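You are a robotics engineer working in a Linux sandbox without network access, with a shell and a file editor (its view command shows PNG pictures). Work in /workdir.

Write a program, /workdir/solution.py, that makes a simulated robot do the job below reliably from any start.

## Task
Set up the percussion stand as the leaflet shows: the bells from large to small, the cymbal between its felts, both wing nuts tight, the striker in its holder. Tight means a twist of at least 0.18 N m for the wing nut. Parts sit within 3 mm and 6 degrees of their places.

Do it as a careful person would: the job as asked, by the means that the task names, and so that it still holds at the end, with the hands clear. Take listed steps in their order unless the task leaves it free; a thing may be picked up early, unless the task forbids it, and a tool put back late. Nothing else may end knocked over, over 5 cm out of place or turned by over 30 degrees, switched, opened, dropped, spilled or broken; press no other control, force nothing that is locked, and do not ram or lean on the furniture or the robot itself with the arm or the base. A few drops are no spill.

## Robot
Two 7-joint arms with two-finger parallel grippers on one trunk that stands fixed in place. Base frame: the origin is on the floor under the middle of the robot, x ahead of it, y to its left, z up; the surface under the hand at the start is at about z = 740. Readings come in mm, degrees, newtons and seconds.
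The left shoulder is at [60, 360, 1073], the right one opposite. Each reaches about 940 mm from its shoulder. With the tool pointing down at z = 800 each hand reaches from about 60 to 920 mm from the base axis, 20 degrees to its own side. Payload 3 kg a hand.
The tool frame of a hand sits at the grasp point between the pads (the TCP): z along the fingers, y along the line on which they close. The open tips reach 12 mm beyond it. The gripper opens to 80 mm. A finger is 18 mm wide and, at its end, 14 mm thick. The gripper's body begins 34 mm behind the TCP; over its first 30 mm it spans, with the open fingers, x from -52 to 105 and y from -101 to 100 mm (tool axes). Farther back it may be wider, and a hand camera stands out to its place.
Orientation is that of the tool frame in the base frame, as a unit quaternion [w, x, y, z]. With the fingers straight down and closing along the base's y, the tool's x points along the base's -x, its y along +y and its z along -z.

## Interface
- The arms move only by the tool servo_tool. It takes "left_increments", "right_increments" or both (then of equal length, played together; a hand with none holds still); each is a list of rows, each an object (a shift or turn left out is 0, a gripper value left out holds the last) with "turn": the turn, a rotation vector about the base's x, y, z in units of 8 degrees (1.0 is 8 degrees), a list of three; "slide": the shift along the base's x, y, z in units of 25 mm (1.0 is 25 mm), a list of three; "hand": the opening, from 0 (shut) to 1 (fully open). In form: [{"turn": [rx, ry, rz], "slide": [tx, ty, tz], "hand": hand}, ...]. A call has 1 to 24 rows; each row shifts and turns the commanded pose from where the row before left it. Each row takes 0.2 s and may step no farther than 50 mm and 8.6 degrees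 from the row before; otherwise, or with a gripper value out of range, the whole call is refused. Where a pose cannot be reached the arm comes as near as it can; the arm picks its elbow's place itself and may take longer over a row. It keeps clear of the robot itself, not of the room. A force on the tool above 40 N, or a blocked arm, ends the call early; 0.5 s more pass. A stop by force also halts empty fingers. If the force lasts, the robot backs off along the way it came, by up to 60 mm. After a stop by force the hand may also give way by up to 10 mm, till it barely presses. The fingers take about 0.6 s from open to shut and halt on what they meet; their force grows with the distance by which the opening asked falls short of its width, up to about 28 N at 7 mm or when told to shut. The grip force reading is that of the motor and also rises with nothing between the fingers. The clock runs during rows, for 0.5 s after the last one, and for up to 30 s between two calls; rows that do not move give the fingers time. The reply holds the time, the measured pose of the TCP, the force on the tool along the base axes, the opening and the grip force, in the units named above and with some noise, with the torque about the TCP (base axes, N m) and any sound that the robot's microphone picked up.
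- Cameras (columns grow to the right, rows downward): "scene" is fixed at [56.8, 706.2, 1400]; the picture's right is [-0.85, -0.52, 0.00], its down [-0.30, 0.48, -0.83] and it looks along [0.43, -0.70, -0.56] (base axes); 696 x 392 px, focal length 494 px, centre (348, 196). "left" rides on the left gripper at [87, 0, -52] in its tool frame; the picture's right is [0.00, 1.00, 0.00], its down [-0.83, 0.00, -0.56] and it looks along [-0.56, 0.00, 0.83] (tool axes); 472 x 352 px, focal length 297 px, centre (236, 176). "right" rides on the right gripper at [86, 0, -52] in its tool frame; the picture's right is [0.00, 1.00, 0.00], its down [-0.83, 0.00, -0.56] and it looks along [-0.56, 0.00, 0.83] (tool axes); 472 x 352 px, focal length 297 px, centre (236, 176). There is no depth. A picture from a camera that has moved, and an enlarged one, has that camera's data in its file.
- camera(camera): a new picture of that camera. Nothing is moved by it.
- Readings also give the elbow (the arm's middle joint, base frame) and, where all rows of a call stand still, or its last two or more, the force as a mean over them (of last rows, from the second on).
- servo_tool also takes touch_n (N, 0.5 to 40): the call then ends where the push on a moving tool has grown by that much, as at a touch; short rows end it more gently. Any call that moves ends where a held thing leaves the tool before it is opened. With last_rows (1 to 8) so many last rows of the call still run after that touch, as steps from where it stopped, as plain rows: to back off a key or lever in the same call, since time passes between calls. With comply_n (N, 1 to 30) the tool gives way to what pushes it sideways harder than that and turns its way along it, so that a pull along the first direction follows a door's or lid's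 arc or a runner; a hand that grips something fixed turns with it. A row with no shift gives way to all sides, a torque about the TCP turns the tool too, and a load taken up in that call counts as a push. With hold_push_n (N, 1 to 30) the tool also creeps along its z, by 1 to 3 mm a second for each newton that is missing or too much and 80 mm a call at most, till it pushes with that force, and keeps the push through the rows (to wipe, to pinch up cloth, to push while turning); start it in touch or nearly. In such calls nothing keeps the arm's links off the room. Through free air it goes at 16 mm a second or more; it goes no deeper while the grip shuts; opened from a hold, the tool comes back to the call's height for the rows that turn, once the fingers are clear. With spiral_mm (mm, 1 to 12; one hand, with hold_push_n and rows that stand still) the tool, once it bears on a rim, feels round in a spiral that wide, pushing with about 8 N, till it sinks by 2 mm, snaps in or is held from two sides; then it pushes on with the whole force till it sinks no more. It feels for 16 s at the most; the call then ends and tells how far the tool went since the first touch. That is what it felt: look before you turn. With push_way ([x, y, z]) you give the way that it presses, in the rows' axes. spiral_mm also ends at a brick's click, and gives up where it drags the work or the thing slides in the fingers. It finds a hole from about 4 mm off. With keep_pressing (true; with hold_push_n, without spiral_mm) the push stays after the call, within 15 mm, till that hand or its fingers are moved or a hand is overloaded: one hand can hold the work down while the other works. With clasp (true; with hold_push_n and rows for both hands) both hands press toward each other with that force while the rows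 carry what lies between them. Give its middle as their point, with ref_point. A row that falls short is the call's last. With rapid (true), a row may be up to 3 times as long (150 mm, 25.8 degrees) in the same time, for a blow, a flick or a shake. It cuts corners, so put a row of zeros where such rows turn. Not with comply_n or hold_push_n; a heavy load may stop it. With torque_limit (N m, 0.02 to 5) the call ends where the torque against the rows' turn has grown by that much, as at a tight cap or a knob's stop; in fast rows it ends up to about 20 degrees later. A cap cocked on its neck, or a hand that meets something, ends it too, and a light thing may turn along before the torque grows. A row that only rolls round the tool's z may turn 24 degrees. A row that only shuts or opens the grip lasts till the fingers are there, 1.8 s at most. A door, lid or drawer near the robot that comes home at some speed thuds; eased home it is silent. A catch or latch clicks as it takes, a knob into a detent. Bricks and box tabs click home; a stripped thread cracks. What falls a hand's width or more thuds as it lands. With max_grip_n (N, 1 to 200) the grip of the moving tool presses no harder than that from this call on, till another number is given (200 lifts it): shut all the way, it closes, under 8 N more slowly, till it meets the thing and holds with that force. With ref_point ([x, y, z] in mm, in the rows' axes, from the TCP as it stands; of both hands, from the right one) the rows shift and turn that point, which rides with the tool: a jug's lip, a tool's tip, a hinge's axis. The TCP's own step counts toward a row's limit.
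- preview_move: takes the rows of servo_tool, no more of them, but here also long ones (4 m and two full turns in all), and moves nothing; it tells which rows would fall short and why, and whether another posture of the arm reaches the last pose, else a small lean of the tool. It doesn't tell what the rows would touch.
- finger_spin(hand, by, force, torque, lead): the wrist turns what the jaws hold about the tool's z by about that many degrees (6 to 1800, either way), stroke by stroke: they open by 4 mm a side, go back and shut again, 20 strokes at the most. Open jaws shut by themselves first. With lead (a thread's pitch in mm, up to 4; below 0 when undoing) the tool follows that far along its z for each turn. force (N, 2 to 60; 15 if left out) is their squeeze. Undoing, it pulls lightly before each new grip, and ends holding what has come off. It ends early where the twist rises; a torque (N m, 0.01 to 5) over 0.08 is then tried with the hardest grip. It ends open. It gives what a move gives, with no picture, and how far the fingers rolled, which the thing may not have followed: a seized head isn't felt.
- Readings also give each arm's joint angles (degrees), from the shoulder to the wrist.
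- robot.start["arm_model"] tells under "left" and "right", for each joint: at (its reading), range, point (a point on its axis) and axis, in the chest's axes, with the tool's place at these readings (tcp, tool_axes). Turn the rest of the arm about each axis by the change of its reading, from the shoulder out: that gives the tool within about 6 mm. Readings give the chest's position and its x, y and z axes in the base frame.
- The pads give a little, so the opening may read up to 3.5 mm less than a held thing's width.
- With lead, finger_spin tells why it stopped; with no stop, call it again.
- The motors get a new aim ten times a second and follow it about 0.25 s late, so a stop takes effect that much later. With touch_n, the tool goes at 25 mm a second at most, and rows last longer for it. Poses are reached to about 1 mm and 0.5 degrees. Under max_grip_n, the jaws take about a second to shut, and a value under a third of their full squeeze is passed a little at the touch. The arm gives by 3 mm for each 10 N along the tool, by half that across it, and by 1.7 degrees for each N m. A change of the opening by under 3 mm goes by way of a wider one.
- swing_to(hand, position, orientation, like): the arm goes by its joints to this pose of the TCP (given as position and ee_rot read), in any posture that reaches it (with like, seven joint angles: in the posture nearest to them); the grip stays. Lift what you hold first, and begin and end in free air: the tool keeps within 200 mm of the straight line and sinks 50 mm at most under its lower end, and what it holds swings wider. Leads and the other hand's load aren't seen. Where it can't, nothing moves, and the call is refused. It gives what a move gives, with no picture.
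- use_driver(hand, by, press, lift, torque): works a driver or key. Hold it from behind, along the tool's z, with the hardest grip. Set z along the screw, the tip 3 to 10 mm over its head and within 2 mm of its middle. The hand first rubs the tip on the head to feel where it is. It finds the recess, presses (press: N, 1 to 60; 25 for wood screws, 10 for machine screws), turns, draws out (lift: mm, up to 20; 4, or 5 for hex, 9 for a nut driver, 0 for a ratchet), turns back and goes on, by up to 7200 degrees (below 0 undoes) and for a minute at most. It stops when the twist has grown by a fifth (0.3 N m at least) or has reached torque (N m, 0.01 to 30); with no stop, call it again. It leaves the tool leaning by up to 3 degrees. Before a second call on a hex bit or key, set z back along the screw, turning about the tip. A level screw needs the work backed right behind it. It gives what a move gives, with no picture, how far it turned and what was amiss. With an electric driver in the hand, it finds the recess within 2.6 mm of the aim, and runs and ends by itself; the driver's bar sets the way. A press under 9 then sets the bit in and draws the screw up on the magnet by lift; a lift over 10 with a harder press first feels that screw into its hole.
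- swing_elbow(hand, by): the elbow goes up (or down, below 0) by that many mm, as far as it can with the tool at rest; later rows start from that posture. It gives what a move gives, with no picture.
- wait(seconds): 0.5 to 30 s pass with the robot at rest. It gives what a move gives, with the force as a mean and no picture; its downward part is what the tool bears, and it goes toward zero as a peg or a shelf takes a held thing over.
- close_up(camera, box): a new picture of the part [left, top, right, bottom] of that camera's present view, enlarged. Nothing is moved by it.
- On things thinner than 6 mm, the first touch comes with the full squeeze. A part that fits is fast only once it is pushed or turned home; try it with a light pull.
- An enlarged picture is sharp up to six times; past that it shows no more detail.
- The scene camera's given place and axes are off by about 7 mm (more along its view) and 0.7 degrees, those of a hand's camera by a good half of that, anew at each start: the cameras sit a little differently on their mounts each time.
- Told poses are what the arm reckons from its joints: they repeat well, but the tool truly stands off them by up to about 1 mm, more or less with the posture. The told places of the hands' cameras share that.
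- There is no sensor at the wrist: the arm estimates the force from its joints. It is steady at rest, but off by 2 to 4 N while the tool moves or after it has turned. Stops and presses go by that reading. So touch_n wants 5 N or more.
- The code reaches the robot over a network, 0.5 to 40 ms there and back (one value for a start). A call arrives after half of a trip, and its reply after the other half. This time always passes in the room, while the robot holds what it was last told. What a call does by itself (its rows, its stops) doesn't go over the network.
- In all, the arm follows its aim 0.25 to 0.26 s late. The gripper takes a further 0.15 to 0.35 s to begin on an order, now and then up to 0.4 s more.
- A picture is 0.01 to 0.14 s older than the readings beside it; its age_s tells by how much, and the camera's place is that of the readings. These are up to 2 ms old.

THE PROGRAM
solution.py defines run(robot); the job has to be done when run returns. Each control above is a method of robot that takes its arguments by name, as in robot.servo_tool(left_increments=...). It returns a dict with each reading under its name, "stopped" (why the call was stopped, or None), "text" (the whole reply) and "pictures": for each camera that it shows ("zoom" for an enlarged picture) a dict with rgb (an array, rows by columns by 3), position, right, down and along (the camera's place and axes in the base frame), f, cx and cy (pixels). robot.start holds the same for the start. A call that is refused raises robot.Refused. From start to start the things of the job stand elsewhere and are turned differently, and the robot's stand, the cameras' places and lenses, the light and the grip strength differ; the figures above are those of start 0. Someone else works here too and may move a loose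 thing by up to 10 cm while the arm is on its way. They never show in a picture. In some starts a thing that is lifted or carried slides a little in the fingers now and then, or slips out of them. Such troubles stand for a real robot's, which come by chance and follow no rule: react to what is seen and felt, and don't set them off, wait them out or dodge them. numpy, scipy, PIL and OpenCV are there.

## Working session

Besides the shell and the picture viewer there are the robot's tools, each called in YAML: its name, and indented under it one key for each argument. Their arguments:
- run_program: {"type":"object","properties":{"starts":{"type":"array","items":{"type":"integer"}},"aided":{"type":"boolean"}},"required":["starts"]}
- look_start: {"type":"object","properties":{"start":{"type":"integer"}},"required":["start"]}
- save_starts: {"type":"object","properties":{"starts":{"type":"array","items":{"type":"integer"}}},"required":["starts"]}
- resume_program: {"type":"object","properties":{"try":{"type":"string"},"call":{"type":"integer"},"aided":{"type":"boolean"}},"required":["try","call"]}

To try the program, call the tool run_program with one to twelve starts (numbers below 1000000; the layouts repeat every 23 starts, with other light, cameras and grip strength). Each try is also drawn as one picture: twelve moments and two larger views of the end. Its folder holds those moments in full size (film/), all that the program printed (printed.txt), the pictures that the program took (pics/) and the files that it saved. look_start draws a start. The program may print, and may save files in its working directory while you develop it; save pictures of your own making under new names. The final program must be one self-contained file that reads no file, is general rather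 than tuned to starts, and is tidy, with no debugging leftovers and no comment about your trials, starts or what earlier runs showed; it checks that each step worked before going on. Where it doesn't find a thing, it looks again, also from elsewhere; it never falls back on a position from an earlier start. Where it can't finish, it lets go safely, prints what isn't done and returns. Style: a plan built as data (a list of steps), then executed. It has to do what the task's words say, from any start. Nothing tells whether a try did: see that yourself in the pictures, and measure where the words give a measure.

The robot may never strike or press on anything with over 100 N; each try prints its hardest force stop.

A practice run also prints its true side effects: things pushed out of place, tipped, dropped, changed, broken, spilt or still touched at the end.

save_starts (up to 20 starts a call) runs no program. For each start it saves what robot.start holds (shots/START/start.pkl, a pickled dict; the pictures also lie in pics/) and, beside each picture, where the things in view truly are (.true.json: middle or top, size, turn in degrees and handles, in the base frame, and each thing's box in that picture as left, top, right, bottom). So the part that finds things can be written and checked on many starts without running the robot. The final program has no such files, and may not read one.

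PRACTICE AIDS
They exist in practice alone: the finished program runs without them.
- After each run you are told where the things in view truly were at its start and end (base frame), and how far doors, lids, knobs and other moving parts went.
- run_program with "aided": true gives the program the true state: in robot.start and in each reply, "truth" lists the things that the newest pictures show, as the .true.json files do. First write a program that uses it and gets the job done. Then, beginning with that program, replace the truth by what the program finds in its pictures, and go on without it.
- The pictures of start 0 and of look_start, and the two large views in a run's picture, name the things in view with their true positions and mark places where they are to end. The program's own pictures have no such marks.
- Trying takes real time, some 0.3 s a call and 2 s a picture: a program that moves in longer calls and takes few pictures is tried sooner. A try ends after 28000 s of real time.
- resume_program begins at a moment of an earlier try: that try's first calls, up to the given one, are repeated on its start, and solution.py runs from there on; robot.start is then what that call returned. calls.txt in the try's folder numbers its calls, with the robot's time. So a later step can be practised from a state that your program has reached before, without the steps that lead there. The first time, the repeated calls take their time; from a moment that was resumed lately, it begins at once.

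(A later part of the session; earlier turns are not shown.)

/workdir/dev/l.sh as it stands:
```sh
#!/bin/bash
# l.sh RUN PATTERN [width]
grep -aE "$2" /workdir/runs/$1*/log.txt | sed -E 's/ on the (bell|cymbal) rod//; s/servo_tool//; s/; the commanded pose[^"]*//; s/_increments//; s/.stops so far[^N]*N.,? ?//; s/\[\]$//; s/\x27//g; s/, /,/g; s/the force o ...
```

run_program:
  starts: [7,8,11,19]

```text
start 7: the program ran to its end; ended at 686 s after 508 calls; force stops 0; side effects: none; picture: runs/020_start7/film.png
truly, at the start (base frame, mm): bell spacer middle [327.0, 67.0, 758.0], turned 158.0 degrees; cup bell middle [465.0, 285.0, 757.0], turned 90.0 degrees; bell spacer middle [303.0, -216.0, 747.0], turned 77.0 degrees; cup bell middle [370.0, 195.0, 757.0], turned 90.0 degrees; bell spacer middle [396.0, -303.0, 750.0], turned -129.0 degrees; cup bell middle [560.0, 285.0, 757.0], turned 90.0 degrees; bell spacer middle [352.0, 134.0, 758.0], turned -109.0 degrees; cup bell middle [370.0, 285.0, 757.0], turned 90.0 degrees; bell spacer middle [399.0, -62.0, 758.0], turned -97.0 degrees; cup bell middle [460.0, 205.0, 757.0], turned 90.0 degrees; seat washer middle [440.0, -170.0, 754.0], turned 90.0 degrees; cymbal sleeve middle [432.0, -246.0, 760.0], turned 156.0 degrees; cymbal felt middle [374.0, -163.0, 754.0], turned -14.0 degrees; china cymbal middle [560.0, -202.0, 760.0], turned 90.0 degrees; cymbal felt middle [365.0, -240.0, 754.0], turned 90.0 degrees; bell striker middle [614.0, 217.0, 820.0], turned 90.0 degrees
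truly, at the end (base frame, mm): bell spacer middle [540.0, 96.0, 818.0], turned 139.0 degrees; cup bell middle [540.0, 95.0, 776.0], turned 35.0 degrees; cup bell middle [540.0, 95.0, 799.0], turned 75.0 degrees; bell spacer middle [396.0, -303.0, 750.0], turned -129.0 degrees; cup bell middle [540.0, 95.0, 821.0], turned -5.0 degrees; bell spacer middle [540.0, 95.0, 773.0], turned -143.0 degrees; cup bell middle [541.0, 95.0, 844.0], turned 50.0 degrees; bell spacer middle [540.0, 95.0, 795.0], turned -101.0 degrees; cup bell middle [460.0, 205.0, 757.0], turned 90.0 degrees; seat washer middle [440.0, -170.0, 754.0], turned 90.0 degrees; cymbal sleeve middle [432.0, -246.0, 760.0], turned 156.0 degrees; cymbal felt middle [374.0, -163.0, 754.0], turned -14.0 degrees; china cymbal middle [560.0, -202.0, 760.0], turned 90.0 degrees; cymbal felt middle [365.0, -240.0, 754.0], turned 90.0 degrees; bell striker middle [614.0, 217.0, 820.0], turned 90.0 degrees; wing nut middle [446.0, 105.0, 759.0], turned 18.0 degrees
Setback: the spacer is no longer where it was.
Setback: the spacer is no longer where it was.
Setback: the spacer is no longer where it was.
Setback: the spacer is no longer where it was.
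Setback: the spacer is no longer where it was.
Setback: the spacer is no longer where it was.
Stopped: it failed again and again.
Not done: spacer on the bell rod; 38 mm bell on the bell rod; wing nut on the bell rod; seat washer on the cymbal rod; sleeve on the cymbal rod; felt on the cymbal rod; cymbal on the cymbal rod; felt on the cymbal rod; wing nut on the cymbal rod; striker on the holder

start 8: the program ran to its end; ended at 827 s after 611 calls; force stops 0; side effects: none; picture: runs/020_start8/film.png
truly, at the start (base frame, mm): bell spacer middle [528.0, -15.0, 758.0], turned -170.0 degrees; cup bell middle [665.0, 235.0, 757.0], turned 90.0 degrees; bell spacer middle [608.0, 26.0, 758.0], turned 36.0 degrees; cup bell middle [570.0, 145.0, 757.0], turned 90.0 degrees; bell spacer middle [639.0, -285.0, 758.0], turned -131.0 degrees; cup bell middle [760.0, 235.0, 757.0], turned 90.0 degrees; bell spacer middle [814.0, 20.0, 758.0], turned -9.0 degrees; cup bell middle [567.0, 213.0, 757.0], turned 73.0 degrees; bell spacer middle [637.0, -29.0, 758.0], turned 119.0 degrees; cup bell middle [660.0, 155.0, 757.0], turned 90.0 degrees; seat washer middle [640.0, -220.0, 754.0], turned 90.0 degrees; cymbal sleeve middle [601.0, -233.0, 760.0], turned -23.0 degrees; cymbal felt middle [565.0, -225.0, 754.0], turned 90.0 degrees; china cymbal middle [760.0, -252.0, 760.0], turned 90.0 degrees; cymbal felt middle [549.0, -305.0, 754.0], turned 125.0 degrees; bell striker middle [814.0, 167.0, 820.0], turned 90.0 degrees
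truly, at the end (base frame, mm): bell spacer middle [742.0, 45.0, 840.0], turned 74.0 degrees; cup bell middle [741.0, 44.0, 776.0], turned -29.0 degrees; bell spacer middle [741.0, 45.0, 818.0], turned -41.0 degrees; cup bell middle [741.0, 45.0, 799.0], turned 56.0 degrees; cup bell middle [741.0, 45.0, 821.0], turned -99.0 degrees; bell spacer middle [741.0, 45.0, 773.0], turned -15.0 degrees; cup bell middle [741.0, 45.0, 843.0], turned -141.0 degrees; bell spacer middle [741.0, 45.0, 795.0], turned 71.0 degrees; cup bell middle [741.0, 44.0, 866.0], turned -3.0 degrees; seat washer middle [640.0, -221.0, 754.0], turned 90.0 degrees; cymbal sleeve middle [601.0, -234.0, 760.0], turned -23.0 degrees; cymbal felt middle [565.0, -226.0, 754.0], turned 90.0 degrees; china cymbal middle [760.0, -253.0, 760.0], turned 90.0 degrees; cymbal felt middle [549.0, -306.0, 754.0], turned 125.0 degrees; bell striker middle [814.0, 166.0, 819.0], turned 90.0 degrees; wing nut middle [634.0, 97.0, 759.0], turned -166.0 degrees
Setback: the seat washer is no longer where it was.
Setback: the seat washer is no longer where it was.
Setback: the seat washer is no longer where it was.
Setback: the seat washer is no longer where it was.
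Setback: the seat washer is no longer where it was.
Setback: the seat washer is no longer where it was.
Stopped: it failed again and again.
Not done: seat washer on the cymbal rod; sleeve on the cymbal rod; felt on the cymbal rod; cymbal on the cymbal rod; felt on the cymbal rod; wing nut on the cymbal rod; striker on the holder

start 11: the program ran to its end; ended at 1001 s after 708 calls; force stops 0; side effects: none; picture: runs/020_start11/film.png
truly, at the start (base frame, mm): bell spacer middle [472.0, 54.0, 758.0], turned 57.0 degrees; cup bell middle [565.0, 285.0, 757.0], turned 90.0 degrees; bell spacer middle [403.0, -37.0, 750.0], turned -2.0 degrees; cup bell middle [470.0, 195.0, 757.0], turned 90.0 degrees; bell spacer middle [419.0, 60.0, 758.0], turned 24.0 degrees; cup bell middle [660.0, 285.0, 757.0], turned 90.0 degrees; bell spacer middle [403.0, -96.0, 747.0], turned -67.0 degrees; cup bell middle [460.0, 293.0, 757.0], turned 28.0 degrees; bell spacer middle [631.0, 191.0, 758.0], turned 174.0 degrees; cup bell middle [560.0, 205.0, 757.0], turned 90.0 degrees; seat washer middle [540.0, -170.0, 754.0], turned 90.0 degrees; cymbal sleeve middle [572.0, 55.0, 760.0], turned 161.0 degrees; cymbal felt middle [465.0, -175.0, 754.0], turned 90.0 degrees; china cymbal middle [660.0, -202.0, 760.0], turned 90.0 degrees; cymbal felt middle [449.0, -240.0, 754.0], turned 32.0 degrees; bell striker middle [714.0, 217.0, 820.0], turned 90.0 degrees
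truly, at the end (base frame, mm): bell spacer middle [641.0, 95.0, 795.0], turned 18.0 degrees; cup bell middle [642.0, 95.0, 776.0], turned -29.0 degrees; bell spacer middle [642.0, 95.0, 840.0], turned -88.0 degrees; cup bell middle [641.0, 94.0, 798.0], turned 5.0 degrees; bell spacer middle [642.0, 94.0, 817.0], turned -80.0 degrees; cup bell middle [642.0, 95.0, 821.0], turned -85.0 degrees; bell spacer middle [641.0, 95.0, 862.0], turned 81.0 degrees; cup bell middle [641.0, 95.0, 843.0], turned -152.0 degrees; bell spacer middle [642.0, 95.0, 773.0], turned 67.0 degrees; cup bell middle [641.0, 96.0, 866.0], turned 45.0 degrees; seat washer middle [541.0, -170.0, 754.0], turned 90.0 degrees; cymbal sleeve middle [573.0, 55.0, 760.0], turned 161.0 degrees; cymbal felt middle [466.0, -175.0, 754.0], turned 90.0 degrees; china cymbal middle [661.0, -202.0, 760.0], turned 90.0 degrees; cymbal felt middle [450.0, -240.0, 754.0], turned 32.0 degrees; bell striker middle [714.0, 216.0, 819.0], turned 89.0 degrees
Setback: a move ended early (stopped in row 9 (left hand): the held thing left the tool; the commanded pose is now the measured one).
Setback: the seat washer is no longer where it was.
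Setback: the seat washer is no longer where it was.
Setback: the seat washer is no longer where it was.
Setback: the seat washer is no longer where it was.
Setback: the seat washer is no longer where it was.
Setback: the seat washer is no longer where it was.
Stopped: it failed again and again.
Not done: seat washer on the cymbal rod; sleeve on the cymbal rod; felt on the cymbal rod; cymbal on the cymbal rod; felt on the cymbal rod; wing nut on the cymbal rod; striker on the holder

start 19: the program ran to its end; ended at 1218 s after 738 calls; force stops 0; side effects: none; picture: runs/020_start19/film.png
truly, at the start (base frame, mm): bell spacer middle [349.0, 441.0, 747.0], turned -88.0 degrees; cup bell middle [530.0, 445.0, 757.0], turned 59.0 degrees; bell spacer middle [352.0, 103.0, 747.0], turned -73.0 degrees; cup bell middle [420.0, 345.0, 757.0], turned 90.0 degrees; bell spacer middle [385.0, 61.0, 758.0], turned 150.0 degrees; cup bell middle [610.0, 435.0, 757.0], turned 90.0 degrees; bell spacer middle [476.0, 304.0, 758.0], turned 63.0 degrees; cup bell middle [420.0, 435.0, 757.0], turned 90.0 degrees; bell spacer middle [354.0, -20.0, 750.0], turned 98.0 degrees; cup bell middle [510.0, 355.0, 757.0], turned 90.0 degrees; seat washer middle [490.0, -20.0, 754.0], turned 90.0 degrees; cymbal sleeve middle [395.0, -129.0, 760.0], turned 112.0 degrees; cymbal felt middle [415.0, -25.0, 754.0], turned 90.0 degrees; china cymbal middle [610.0, -52.0, 760.0], turned 90.0 degrees; cymbal felt middle [415.0, -90.0, 754.0], turned 90.0 degrees; bell striker middle [664.0, 367.0, 820.0], turned 90.0 degrees
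truly, at the end (base frame, mm): bell spacer middle [592.0, 246.0, 857.0], turned -95.0 degrees; cup bell middle [592.0, 246.0, 776.0], turned -103.0 degrees; bell spacer middle [591.0, 246.0, 818.0], turned -35.0 degrees; cup bell middle [592.0, 246.0, 799.0], turned 26.0 degrees; bell spacer middle [592.0, 246.0, 795.0], turned 99.0 degrees; cup bell middle [592.0, 246.0, 821.0], turned -138.0 degrees; bell spacer middle [592.0, 246.0, 773.0], turned 25.0 degrees; cup bell middle [592.0, 246.0, 838.0], turned -112.0 degrees; bell spacer middle [354.0, -20.0, 750.0], turned 98.0 degrees; cup bell middle [592.0, 246.0, 861.0], turned -58.0 degrees; seat washer middle [491.0, -20.0, 754.0], turned 90.0 degrees; cymbal sleeve middle [396.0, -129.0, 760.0], turned 112.0 degrees; cymbal felt middle [416.0, -25.0, 754.0], turned 90.0 degrees; china cymbal middle [611.0, -52.0, 760.0], turned 90.0 degrees; cymbal felt middle [416.0, -90.0, 754.0], turned 90.0 degrees; bell striker middle [665.0, 367.0, 819.0], turned 90.0 degrees
Setback: the spacer is no longer where it was.
Setback: the bell rod is not where it was.
Setback: the spacer is no longer where it was.
Setback: the spacer does not go on.
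Setback: the seat washer is no longer where it was.
Setback: the seat washer is no longer where it was.
Setback: the seat washer is no longer where it was.
Setback: the seat washer is no longer where it was.
Setback: the seat washer is no longer where it was.
Setback: the seat washer is no longer where it was.
Stopped: it failed again and again.
Not done: seat washer on the cymbal rod; sleeve on the cymbal rod; felt on the cymbal rod; cymbal on the cymbal rod; felt on the cymbal rod; wing nut on the cymbal rod; striker on the holder
```

```bash
cd /workdir; dev/l.sh 020_start7 '^# [0-9]+ (stand|survey|SETB)' 900 | head -7; dev/l.sh 020_start7 '^# [0-9]+ (recheck)' 130 | tail -4;  dev/l.sh 020_start8 '^# [0-9]+ (recheck seat|survey)' 160 | tail -4; dev/l.sh 020_start8 '^# [0-9]+ (cpu|tight)' 160 | tr '\n' ' '
```

```text
# 12 stand 0.82 0.68 [538.12 156.02 782.36]
# 74 stand at [539.79  41.39 748.5 ] 0.06 [ 0.01 -0.33 -0.75] [-0.29 -0.01  0.  ] [-0.3   0.26  0.  ]
# 126 survey [(seat washer,0.89,[440.0,-169.0,754.0],0),(sleeve,0.88,[432.0,-245.0,760.0],0),(felt,0.86,[365.0,-239.0,754.0],0),(felt,0.86,[374.0,-162.0,754.0],0),(38 mm bell,0.85,[459.0,207.0,757.0],0),(53 mm bell,0.85,[369.0,197.0,757.0],0),(43 mm bell,0.84,[369.0,287.0,757.0],0),(48 mm bell,0.84,[559.0,287.0,757.0],0),(spacer,0.83,[395.0,-302.0,750.0],0),(spacer,0.83,[398.0,-60.0,758.0],0),(58 mm bell,0.82,[464.0,287.0,757.0],0),(spacer,0.82,[351.0,136.0,758.0],0),(spacer,0.79,[326.0,69.0,758.0],0),(cymbal,0.74,[560.0,-201.0,760.0],0),(spacer,0.72,[303.0,-216.0,748.0],90),(wing nut,0.62,[428.0,17.0,755.0],0),(striker,0.61,[614.0,218.0,820.0],2),(wing nut,0.59,[445.0,107.0,755.0],0)]
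# 408 SETBACK the spacer is no longer where it was
# 418 survey [(spacer,0.83,[396.0,-302.0,750.0],0)]
# 427 SETBACK the spacer is no longer where it was
# 437 survey [(spacer,0.83,[396.0,-302.0,750.0],0)]
# 482 recheck spacer 0.82 [ 395.55 -301.8   750.47] [0.12 0.63 0.76] [-0. -0.  1.]
# 485 recheck spacer 0 [ 395.61 -301.87  750.44] [ 0.06 -0.06 -0.03] [-0. -0.  1.]
# 502 recheck spacer 0.83 [ 395.29 -301.77  750.47] [-0.42  0.61  0.75] [-0. -0.  1.]
# 505 recheck spacer 0 [ 395.56 -301.89  750.45] [ 0.27 -0.12 -0.02] [-0. -0.  1.]
# 586 survey [(seat washer,0.88,[641.0,-220.0,754.0],0)]
# 591 recheck seat washer 0 [ 641.32 -220.29  753.53] [ 0.52 -0.01 -0.18] [ 0. -0.  1.]
# 603 survey [(seat washer,0.88,[641.0,-220.0,754.0],0)]
# 608 recheck seat washer 0 [ 641.03 -220.37  753.66] [ 0.06 -0.04 -0.06] [ 0. -0.  1.]
# 130 cpu 76.62 04:57:49 # 157 cpu 80.38 04:58:33 # 188 cpu 83.41 04:59:15 # 213 cpu 85.38 04:59:43 # 251 cpu 87.26 05:00:33 # 276 cpu 89.13 05:00:56 # 304 cpu 91.98 05:01:25 # 329 cpu 93.74 05:01:50 # 356 cpu 95.91 05:02:18 # 383 cpu 99.81 05:02:49 # 412 cpu 102.08 05:03:17 # 518 tight 0.89 0.00 19 # 523 cpu 104.74 05:15:23 
```

```bash
cd /workdir; dev/l.sh 020_start19 '^# [0-9]+ (STEP|SETB|inspect|take|set down|held|guide|tight)' 175 | awk '/STEP 48/{f=1} f' | head -50
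```

```text
# 330 STEP 48 mm bell
# 338 take 48 mm bell left [611.08 436.16 762.34] 80.00 0.00 64
# 343 held 48 mm bell 0.72 [-0.72 -0.27  5.25] [-0.24 -0.13  0.4 ] [0.57 0.28] 47.20
# 347 guide 48 mm bell 0.61 [591.71 246.15 888.96] [0.49 0.11 0.01]
# 349 held 48 mm bell 0.59 [0.16 1.09 4.77] [ 0.87  1.36 -0.48] [0.21 0.59] 47.20
# 357 inspect 48 mm bell [(0.56,array([-0.43, 0.04,-0.74]),0.4),(0.56,array([-0.43, 0.04,-0.74]),0.4)]
# 357 STEP spacer
# 364 take spacer left [341.86 442.25 754.19] 1.73 5.00 32
# 368 held spacer 0.60 [-10.34   1.18   5.56] [-0.38  0.62 -0.65] [-57.09  -0.72] 14.50
# 369 set down spacer [387.42  41.21 756.98] 5.00 [ 0.87 -0.48 -0.  ]
# 378 SETBACK the spacer is no longer where it was
# 399 take spacer left [381.98  43.46 765.4 ] -29.13 45.00 32
# 403 held spacer 0.75 [1.52 1.52 7.71] [-0.74  2.02 -1.1 ] [40.75 -0.13] 15.20
# 407 guide spacer 0.36 [595.37 242.5  888.95] [ 3.66 -3.65  0.  ]
# 408 held spacer 0.68 [1.7  1.41 7.66] [ 0.17 -0.11 -0.05] [40.86 -0.06] 15.20
# 444 SETBACK the spacer does not go on
# 446 set down spacer [386.31  57.56 760.15] 45.49 [-0.  0.  1.]
# 454 inspect spacer [(0.23,array([ 1.04,-1.76,-0.21]),0.2),(0.39,array([ 2.72,-1.54, 1.15]),0.2)]
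# 458 inspect spacer [(0.21,array([ 0.14,-1.29,-0.13]),0.3),(0.28,array([-0.36,-1.77, 1.04]),0.3)]
# 461 inspect spacer [(-0.1,array([-3.05,-0.1 , 0.  ]),0.0),(0.03,array([-0.03,-2.82,37.  ]),0.0)]
# 461 STEP 43 mm bell
# 469 take 43 mm bell left [421.07 436.46 762.14] 60.00 0.00 59
# 474 held 43 mm bell 0.70 [-1.11  0.2   3.77] [-0.4  -2.08 -0.19] [0.41 0.55] 41.20
# 478 guide 43 mm bell 0.61 [591.45 246.16 888.96] [-3.92  3.65  0.01]
# 480 held 43 mm bell 0.62 [0.35 1.17 3.57] [ 1.45  0.97 -0.2 ] [0.62 0.19] 41.20
# 494 inspect 43 mm bell [(0.45,array([-2.52, 0.45,-0.53]),0.4),(0.34,array([0.2 ,0.19,5.29]),0.2)]
# 494 STEP spacer
# 502 take spacer left [387.76  59.25 766.75] -20.00 0.01 32
# 506 held spacer 0.71 [-0.54  1.14  7.18] [-1.02  2.23 -1.16] [0.2  0.02] 14.50
# 510 guide spacer 0.58 [591.36 246.32 888.96] [-0.09  0.16  0.01]
# 511 held spacer 0.74 [-0.96  1.4   7.44] [-0.42  0.26  0.25] [ 0.16 -0.  ] 14.50
# 519 inspect spacer [(0.45,array([-1.81,-0.26, 0.19]),2.7),(0.45,array([-1.81,-0.26, 0.19]),2.7)]
# 519 STEP 38 mm bell
# 527 take 38 mm bell left [511.09 356.34 762.43] 0.00 0.01 54
# 532 held 38 mm bell 0.66 [-0.39  1.33  4.72] [-0.22  2.07 -0.06] [ 0.22 -0.78] 37.60
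# 536 guide 38 mm bell 0.50 [591.57 246.29 888.96] [ 0.21 -0.03  0.01]
# 538 held 38 mm bell 0.52 [0.04 1.28 4.4 ] [ 0.43 -0.05 -0.32] [ 0.03 -0.75] 37.60
# 547 inspect 38 mm bell [(0.51,array([-1.7 , 0.02,-0.91]),0.1),(0.29,array([1.32,0.02,9.63]),0.6)]
# 547 STEP wing nut
# 555 take wing nut left [502.77 132.3  764.19] -55.20 0.00 33
# 559 held wing nut 0.55 [-0.01  1.2   9.22] [-0.11  2.17  0.01] [-0.27  0.04] 16.20
# 563 guide wing nut 0.60 [591.31 246.28 888.96] [-0.26 -0.01  0.01]
# 564 held wing nut 0.54 [-1.41  1.32  9.23] [-1.4   0.12  0.01] [-0.27  0.01] 16.20
# 621 tight 0.44 0.00 12
# 625 inspect wing nut [(0.54,array([ 1.13, 0.91,-0.5 ]),0.6),(0.54,array([ 1.04, 0.93,-0.33]),0.1)]
# 625 STEP seat washer
# 635 SETBACK the seat washer is no longer where it was
# 655 SETBACK the seat washer is no longer where it was
# 675 SETBACK the seat washer is no longer where it was
# 695 SETBACK the seat washer is no longer where it was
```

```bash
cd /workdir/dev; cat v.py; ls ../runs/020_start19/*.pkl | xargs -n1 basename | awk '$1>"0405" && $1<"0550"' | tr -d '.pkl' | tr '\n' ' '
```

```text
from lib import *
run=glob.glob('/workdir/runs/'+sys.argv[1]+'*')[0]
fs=sorted(glob.glob(run+'/0*.pkl')+glob.glob(run+'/1*.pkl'))
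sel=[]
for a in sys.argv[2:]:
    if a.startswith('-'): sel+=fs[int(a):]
    elif ':' in a: lo,hi=map(int,a.split(':')); sel+=[f for f in fs if lo<=int(f[-8:-4])<=hi]
    else: sel.append(f'{run}/{int(a):04d}.pkl')
sheet([draw(load(f),[],f[-8:-4]) for f in sel],cols=3 if len(sel)<7 else 4,scale=1 if len(sel)<4 else .75)
0407 0408 0454 0458 0461 0466 0469 0473 0474 0478 0479 0480 0494 0499 0502 0506 0510 0511 0519 0524 0527 0531 0532 0536 0537 0538 0547 
```

```bash
cd /workdir/dev; python v.py 020_start19 357 407 408 454 458 494 519 547
```

```text
(no output)
```

View /workdir/pics/m.png

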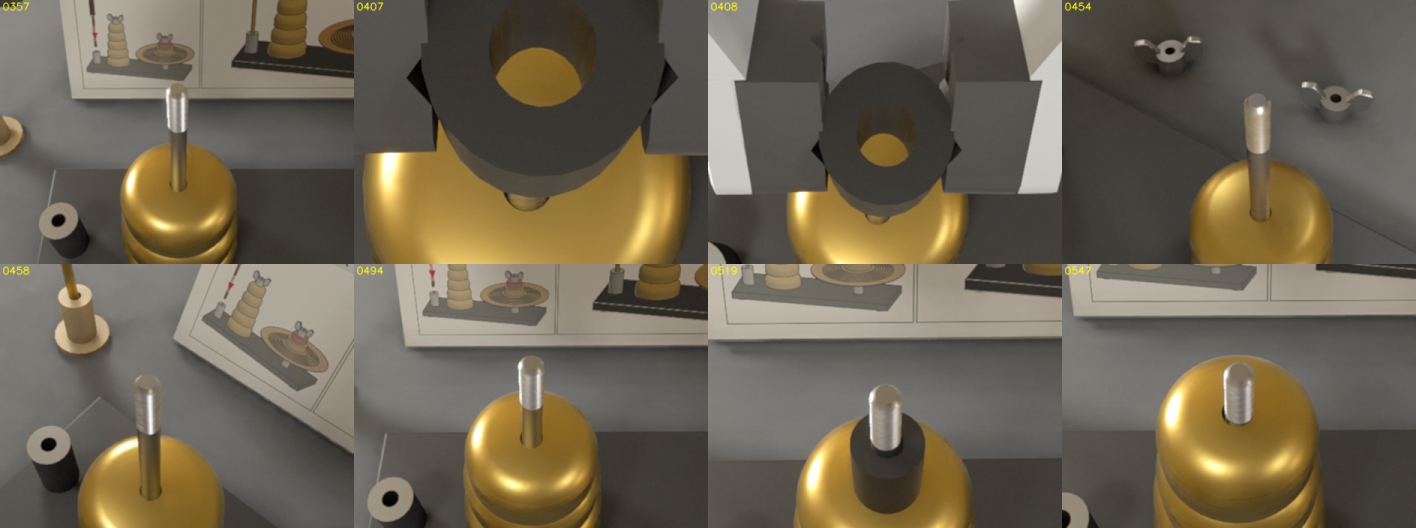

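```bash
cd /workdir; dev/l.sh 020_start19 '^# [0-9]+ (SETB|inspect|take|set down|guide|recheck)' 150 | grep -B2 -A2 -E 'SETBACK the (spacer is|bell)' | head -16; echo; dev/l.sh 020_start11 '^# [0-9]+ (SETB|inspect|take|set down|guide|held|survey)' 150 | grep -B3 -A6 -E 'SETBACK a move'; dev/l.sh 020_start11 '^# [0-9]+ (take|guide|held|feel)' 150 | grep -A5 -E 'take.* 35.00 32';  for r in 7 8 11 19; do for k in feel resync swing_elbow settle; do echo -n "$k $(grep -ac " $k " runs/020_start$r/log.txt) "; done; dev/l.sh 020_start$r tight; echo; done
```

```text
# 190 recheck spacer 0.83 [385.56  62.09 758.86] [-0.06 -0.56 -0.06] [-0.  0.  1.]
# 193 recheck spacer 0 [393.09  60.01 758.95] [ 7.53 -2.08  0.09] [0. 0. 1.]
# 193 SETBACK the spacer is no longer where it was
# 211 recheck spacer 0.84 [445.04  78.11 758.73] [ 1.32 -0.57  1.48] [-0.  0.  1.]
# 214 recheck spacer 0.84 [444.75  77.98 758.68] [-0.28 -0.14 -0.05] [-0.  0.  1.]
--
# 279 take spacer left [348.89 102.86 758.69] 16.87 40.00 32
# 287 guide spacer 0.18 [591.08 250.99 888.95] [-0.33  4.64 -0.  ]
# 287 SETBACK the bell rod is not where it was
# 289 set down spacer [382.36 101.41 760.61] 56.89 [-0.  0.  1.]
# 296 inspect spacer [(-0.03,array([ 2.71,-2.46, 0.  ]),0.0),(-0.03,array([-0.95, 2.23,72.  ]),0.0)]
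--
# 369 set down spacer [387.42  41.21 756.98] 5.00 [ 0.87 -0.48 -0.  ]
# 378 recheck spacer 0.30 [384.26  40.37 756.92] [-1.77  0.06  0.44] [ 0.98 -0.21 -0.  ]
# 378 SETBACK the spacer is no longer where it was
# 395 recheck spacer 0.81 [385.17  41.81 756.56] [ 0.74 -0.26  1.38] [-0.87  0.49 -0.  ]

# 167 inspect spacer [(0.58,array([ 0.54, 0.87,-0.33]),0.2),(0.58,array([-0.07, 0.35, 1.27]),0.3)]
# 175 take 58 mm bell left [565.11 284.46 761.66] 70.00 0.00 74
# 180 held 58 mm bell 0.72 [ 0.16 -0.71  4.52] [ 0.12 -0.69 -0.03] [ 0.57 -0.11] 57.70
# 182 SETBACK a move ended early (stopped in row 9 (left hand): the held thing left the tool
# 186 inspect 58 mm bell [(0.15,array([-1.03,-1.18, 0.  ]),0.0),(0.15,array([-1.03,-1.18, 0.  ]),0.0)]
# 189 inspect 58 mm bell [(0.16,array([-1.21,-1.01, 0.  ]),0.0),(0.16,array([-1.21,-1.01, 0.  ]),0.0)]
# 192 inspect 58 mm bell [(0.05,array([-3.05,-1.18, 0.  ]),0.0),(0.05,array([-0.01, 0.01,47.  ]),0.0)]
# 200 survey [(58 mm bell,0.82,[543.0,293.0,757.0],0)]
# 208 take 58 mm bell left [543.   292.24 761.51] 70.00 0.00 66
# 213 held 58 mm bell 0.71 [ 1.33 -0.53  4.14] [ 0.18  0.   -0.45] [ 0.5  -0.35] 57.70
feel 30 resync 2 swing_elbow 2 settle 26 
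feel 6 resync 3 swing_elbow 0 settle 18 # 518 tight 0.89 0.00 19

feel 12 resync 2 swing_elbow 0 settle 29 # 613 tight 0.50 0.00 24

feel 37 resync 5 swing_elbow 3 settle 24 # 621 tight 0.44 0.00 12
```

```bash
cd /workdir; dev/l.sh 020_start11 '^# [0-9]+ (take sp|guide sp|held sp)' 120 | tail -8; cat dev/tq.py | head -10; dev/l.sh 020_start11 'torque_limit| wait ' 400 | awk '$1>480' | sed -E 's/^([0-9]+) .*p=\[[^,]*,[^,]*,([^]]*)\] o=([0-9.]+).*T=\[[^,]*,[^,]*,([^]]*)\] J=.*,(-?[0-9]+)\] ?(.{0,22}).*/\1 z\2 o\3 T\4 J\5 \6/' | grep -v wait | tr '\n' ';'; dev/l.sh 020_start19 'swing_elbow' 330; dev/l.sh 020_start19 resync
```

```text
# 361 take spacer left [403.35 -37.58 761.98] -25.00 0.01 32
# 365 held spacer 0.71 [-0.84 -0.59 11.6 ] [-0.39 -0.44 -0.12] [-0.05  0.26] 14.30
# 369 guide spacer 0.57 [640.79  94.51 888.29] [0.02 0.05 0.01]
# 370 held spacer 0.68 [-0.39 -0.57 11.73] [0.45 0.02 0.13] [-0.07  0.19] 14.30
# 422 take spacer left [403.41 -97.15 762.37] 23.23 45.00 32
# 426 held spacer 0.50 [-5.31  0.04  6.08] [ 4.88  0.22 -2.93] [-30.49   0.41] 13.80
# 430 guide spacer 0.41 [640.89  94.55 888.45] [0.03 0.15 0.17]
# 431 held spacer 0.48 [-8.69 -0.32  8.88] [-3.39 -0.36  2.8 ] [-34.97  -0.08] 13.80
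import re,sys,glob
L=[l for l in open(glob.glob(f'/workdir/runs/{sys.argv[1]}*/log.txt')[0]) if 'servo' in l]
def g(l): return float(re.search(r'T=\[.*?, .*?, (.*?)\]',l)[1]),int(re.search(r'J=\[.*?(-?\d+)\]',l)[1]),float(re.search(r' o=(\S+)',l)[1])
out=[]
for a,b,c in zip(L,L[1:],L[2:]):
    if 'torque_limit' in b:
        A,B,C=g(a),g(b),g(c); out.append(f"{A[1]}>{B[1]}{'!' if 'stopped' in b else ''} {A[0]:.2f}/{B[0]:.2f}/{C[0]:.2f}".replace('0.','.')+(f' o{B[2]}' if B[2]>16.6 else ''))
print(' | '.join(out))
503 z895.6 o16.4 T0.38 J-112 ;507 z895.7 o16.1 T0.47 J-112 ;511 z894.1 o15.3 T0.31 J-112 ;515 z891.4 o15.3 T0.65 J-112 ;519 z888.8 o15.3 T0.4 J-112 ;523 z886.9 o15.3 T0.5 J-112 ;527 z886.9 o15.3 T0.55 J-80 [stopped in row 19 (le;532 z887.3 o15.3 T-0.1 J-113 ;536 z891.4 o15.3 T0.41 J-114 ;540 z889.4 o15.3 T0.44 J-113 ;544 z887.3 o15.3 T0.5 J-102 [stopped in row 22 (le;549 z887.6 o15.3 T0.06 J-113 ;553 z889.4 o15.3 T0.26 J-113 ;557 z887.5 o15.3 T0.56 J-113 ;561 z887.9 o15.3 T0.35 J-50 [stopped in row 16 (le;566 z887.9 o16.1 T0.37 J-113 [stopped in row 9 (lef;571 z887.9 o16.1 T0.47 J-114 ;575 z890.9 o16.1 T0.26 J6 [stopped in row 7 (lef;580 z890.9 o15.9 T0.28 J-3 [stopped in row 3 (lef;585 z890.9 o15.6 T-0.02 J-7 [stopped in row 3 (lef;590 z890.9 o15.6 T0.32 J-13 [stopped in row 3 (lef;595 z890.9 o15.9 T0.02 J-18 [stopped in row 3 (lef;600 z890.9 o15.9 T0.04 J-23 [stopped in row 3 (lef;605 z890.9 o16.1 T0.47 J-26 [stopped in row 3 (lef;610 z890.9 o16.9 T0.55 J-28 [stopped in row 2 (lef;452 swing_elbow {hand: left,by: 150} t=823.6 p=[571.7,238.7,923.3] o=79.9 g=0.0 F=[1.2,-1.0,-3.7] T=[-0.01,0.21,-0.1] J=[-41,15,54,131,-18,41,-123] [left hand out of reach,approached as far as the arm can: row 1]
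545 swing_elbow {hand: left,by: 150} t=924.3 p=[612.1,242.9,950.6] o=79.9 g=0.2 F=[0.8,-0.2,1.0] T=[0.11,0.18,0.1] J=[-25,14,38,122,-12,46,20] [left hand out of reach,approached as far as the arm can: row 1]
634 swing_elbow {hand: left,by: 150} t=1133.7 p=[491.5,-18.4,807.3] o=52.1 g=0.0 F=[-1.0,-2.2,-2.1] T=[0.0,-0.03,-0.08] J=[34,29,6,121,-6,28,25] [left hand out of reach,approached as far as the arm can: row 1]
# 196 resync [-1.23 -2.21  0.67] [0.25 0.12 0.06]
# 380 resync [-2.1 -1.5  0.8] [-0.34 -0.07 -0.07]
# 491 resync [ 1.11 -2.21 -0.65] [-0.11 -0.11 -0.34]
# 628 resync [ 0.02 -0.11  0.06] [-0.06 -0.34  0.85]
# 638 resync [ 0.17 -0.11  0.57] [-0.72  0.12 -0.07]
```

```bash
cd /workdir; dev/l.sh 020_start11 '^(# )?(49[6-9]|50[0-9]|51[0-9]) ' 230 | sed -E 's/t=[0-9.]+ //; s/J=\[[^]]*\]//'
```

```text
496  {left: 2} p=[640.3,95.0,906.4] o=16.4 g=23.9 F=[0.1,-0.3,1.2] T=[-0.03,0.29,0.37]  
# 496 settle [-0.38 -0.27  0.96]
497  {left: 1} p=[640.1,94.9,905.2] o=16.4 g=23.5 F=[0.6,0.8,-0.4] T=[-0.11,0.35,0.33]  
# 497 settle [-0.58 -0.37 -0.24]
498  {left: 1} p=[641.0,95.9,905.1] o=16.4 g=23.8 F=[0.2,1.8,0.4] T=[-0.28,0.31,0.27]  
# 498 settle [ 0.32  0.63 -0.34]
499  {left: 1} p=[641.3,95.2,905.1] o=16.4 g=23.7 F=[0.5,1.1,0.1] T=[-0.16,0.31,0.29]  
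# 499 settle [ 0.62 -0.07 -0.34]
500  {left: 1} p=[641.3,95.2,905.0] o=16.4 g=24.3 F=[0.3,1.2,0.0] T=[-0.17,0.27,0.29]  
# 500 settle [ 0.62 -0.07 -0.44]
501  {left: 1} p=[640.2,95.1,906.0] o=16.4 g=24.5 F=[1.0,0.9,0.3] T=[-0.27,0.35,0.26]  
# 501 settle [-0.48 -0.17  0.56]
502  {left: 4,touch_n: 7} p=[640.2,95.2,895.9] o=16.4 g=23.7 F=[-1.4,0.6,0.9] T=[0.06,-0.08,-0.01]  ["stopped in row 4 (left hand): TOUCH"]
# 502 push [640.71  94.43 887.75] 0.96 [-1.4  0.6  0.9]
503  {left: 19,torque_limit: 0.7} p=[641.0,94.8,895.6] o=16.4 g=24.6 F=[-8.8,5.1,5.8] T=[0.21,-0.2,0.38]  
504  {left: 1} p=[640.5,94.9,895.5] o=50.2 g=0.0 F=[0.2,0.0,1.7] T=[0.25,-0.21,0.32]  
505  {left: 23} p=[642.1,93.5,896.8] o=50.2 g=0.1 F=[-0.2,-0.4,-0.5] T=[-0.03,-0.23,-0.35]  
506  {left: 1} p=[641.8,95.6,896.1] o=16.1 g=23.8 F=[-3.2,4.0,0.4] T=[0.11,-0.25,-0.29]  
507  {left: 23,torque_limit: 0.7} p=[639.8,94.4,895.7] o=16.1 g=23.7 F=[-9.3,4.6,7.2] T=[0.37,0.1,0.47]  
508  {left: 1} p=[638.9,94.6,895.5] o=50.2 g=0.0 F=[1.0,0.4,1.6] T=[0.36,0.05,0.54]  
509  {left: 23} p=[642.5,93.1,894.1] o=50.2 g=0.1 F=[0.6,0.0,0.2] T=[0.01,0.22,0.11]  
510  {left: 1} p=[641.9,95.4,893.9] o=16.1 g=24.3 F=[-2.6,5.4,0.3] T=[-0.03,0.06,0.05]  
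511  {left: 23,torque_limit: 0.7} p=[639.7,93.8,894.1] o=15.3 g=24.2 F=[-9.3,2.2,8.7] T=[0.24,0.03,0.31]  
512  {left: 1} p=[637.8,93.8,893.3] o=50.2 g=0.1 F=[1.2,-1.4,1.5] T=[0.28,0.06,0.27]  
513  {left: 23} p=[642.3,93.0,891.9] o=50.2 g=0.0 F=[1.5,-0.7,-0.5] T=[0.04,0.41,-0.08]  
514  {left: 1} p=[641.4,95.3,891.6] o=15.3 g=23.9 F=[-3.8,3.4,1.9] T=[0.09,0.38,-0.12]  
515  {left: 23,torque_limit: 0.7} p=[640.0,94.6,891.4] o=15.3 g=24.2 F=[-8.9,4.0,7.9] T=[0.3,-0.38,0.65]  
516  {left: 1} p=[639.8,94.6,891.3] o=50.4 g=0.0 F=[-0.3,0.4,1.3] T=[0.3,-0.35,0.63]  
517  {left: 23} p=[642.9,92.9,889.4] o=50.4 g=0.1 F=[-1.4,0.6,0.8] T=[-0.06,-0.23,0.13]  
518  {left: 1} p=[641.7,95.5,889.1] o=15.3 g=24.2 F=[-3.3,4.8,2.0] T=[0.14,-0.26,0.15]  
519  {left: 23,torque_limit: 0.7} p=[640.1,94.5,888.8] o=15.3 g=23.9 F=[-8.6,4.5,8.3] T=[0.22,0.0,0.4]  
```

```bash
cd /workdir; cat > dev/tq.py <<'E'
import re,sys,glob
L=[l for l in open(glob.glob(f'/workdir/runs/{sys.argv[1]}*/log.txt')[0]) if 'servo' in l]
def g(l): return float(re.search(r'T=\[.*?, .*?, (.*?)\]',l)[1]),int(re.search(r'J=\[.*?(-?\d+)\]',l)[1]),float(re.search(r' o=(\S+)',l)[1]),float(re.search(r'p=\[.*?, .*?, (.*?)\]',l)[1])
out=[]
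for a,b,c in zip(L,L[1:],L[2:]):
    if 'torque_limit' in b:
        A,B,C=g(a),g(b),g(c); out.append(f"{A[3]%100:.1f}"+(f" {A[1]-B[1]}! {B[0]-C[0]:.2f} o{B[2]}" if 'stopped' in b else ''))
print('|'.join(out))
E
for r in 020_start8 020_start19 018 ; do python dev/tq.py $r; done; dev/l.sh 020_start11 '^(# )?(53[2-9]|54[0-2]) ' 230 | sed -E 's/t=[0-9.]+ //; s/T=\[[^]]*\]//;s/g=[^ ]*//'
```

```text
97.3|95.8|93.5|90.9|88.7|87.4 144! 0.41 o16.1|87.4|92.4|90.4|88.0|88.1|87.5|87.3|89.0 104! -0.26 o15.1|88.4 55! 0.25 o15.5|88.1|90.7 15! 0.06 o15.5|90.6 3! 0.19 o15.1|90.6 17! 0.42 o15.8|90.6 1! 0.83 o15.9
97.6|97.2|95.2|92.4|90.4|88.1|85.6|83.6|82.1|82.3|81.5|81.3|81.3 65! 0.38 o18.2
59.5|59.8 129! -0.03 o16.2|59.5|58.2 69! 0.06 o16.2|58.2|57.5 115! 0.00 o16.2|57.4|57.1|54.9 107! 0.08 o16.2|54.9|55.8 90! -0.03 o16.2|55.7|55.0 102! -0.08 o16.2|55.0|53.8 130! 0.07 o16.2|54.0|53.8 99! -0.03 o16.2|53.7|54.0|54.1 147! 0.19 o16.2|54.0|53.4 160! -0.08 o15.1|53.4|53.6 45! 0.10 o15.4|53.7 8! 0.12 o15.4|53.7 44! 0.13 o15.9|53.8 7! 0.21 o15.4|53.8 7! -0.03 o15.4|53.9 5! 0.17 o15.7|54.0 3! 0.26 o15.7|53.5|53.8 93! 0.19 o15.7|53.8 10! 0.03 o15.7|53.8 6! 0.28 o15.4|53.9 8! 0.12 o15.7|53.9 4! 0.09 o15.4|54.0 6! 0.24 o15.4|54.1 5! 0.25 o15.7|54.2 4! 0.29 o15.4|54.3 5! 0.06 o15.4|54.3 3! 0.26 o15.4|54.4 3! 0.32 o15.9|54.4 2! 0.04 o15.7|54.5 3! 0.15 o15.9|54.6 2! 0.32 o15.9|54.6 1! 0.32 o15.7|54.7 1! 0.17 o15.9|54.7 1! 0.14 o15.9|54.7 2! 0.15 o15.9|54.8 1! 0.05 o15.9|54.8 1! 0.18 o16.2|54.9|53.6 2! 0.23 o15.7|53.6 4! 0.21 o15.7|53.7 2! 0.12 o15.7|53.7 4! 0.29 o15.9|53.7 2! 0.14 o15.7|53.8 3! 0.20 o15.7|53.8 3! 0.16 o15.9|53.9 1! 0.41 o16.2|53.8 29! 0.04 o15.9|54.2 2! 0.50 o15.9|54.0 1! 0.42 o16.2|54.1 0! 0.63 o16.2|54.3 1! 0.37 o16.2|54.4 1! 0.29 o16.2|54.4 1! 0.33 o16.2|54.5 1! 0.48 o16.2|54.5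 1! 0.25 o16.2|54.5 0! 0.41 o16.2|54.7 0! 0.50 o16.2
532  {left: 5,torque_limit: 0.7} p=[640.0,94.4,887.3] o=15.3  F=[-4.1,-2.6,-11.0]  J=[-16,39,46,105,-35,51,-113] 
533  {left: 1} p=[640.0,94.4,887.3] o=50.4  F=[-0.4,-0.3,0.2]  J=[-16,39,46,105,-35,51,-113] 
534  {left: 23} p=[641.0,94.5,891.9] o=50.4  F=[-1.8,-1.2,-0.6]  J=[10,28,15,107,-10,45,51] 
535  {left: 1} p=[640.8,94.7,891.9] o=15.3  F=[-2.0,0.4,-1.1]  J=[10,28,15,107,-10,45,51] 
536  {left: 23,torque_limit: 0.7} p=[641.2,94.8,891.4] o=15.3  F=[-1.7,1.3,7.2]  J=[-16,38,45,105,-34,51,-114] 
537  {left: 1} p=[641.2,94.8,891.4] o=50.2  F=[-0.6,0.4,2.5]  J=[-16,38,45,105,-34,51,-114] 
538  {left: 23} p=[640.9,94.6,890.1] o=50.2  F=[0.2,-0.4,0.7]  J=[11,29,14,107,-9,45,51] 
539  {left: 1} p=[641.4,95.0,889.8] o=15.3  F=[-0.1,1.7,1.4]  J=[11,29,14,106,-10,45,51] 
540  {left: 23,torque_limit: 0.7} p=[641.0,94.5,889.4] o=15.3  F=[-0.6,0.7,5.1]  J=[-15,38,45,105,-34,51,-113] 
541  {left: 1} p=[640.9,94.5,889.3] o=50.4  F=[-0.3,-0.7,0.7]  J=[-15,38,45,105,-34,51,-114] 
542  {left: 23} p=[641.7,94.4,887.3] o=50.4  F=[0.4,-0.9,-1.0]  J=[13,29,12,106,-8,44,50] 
```

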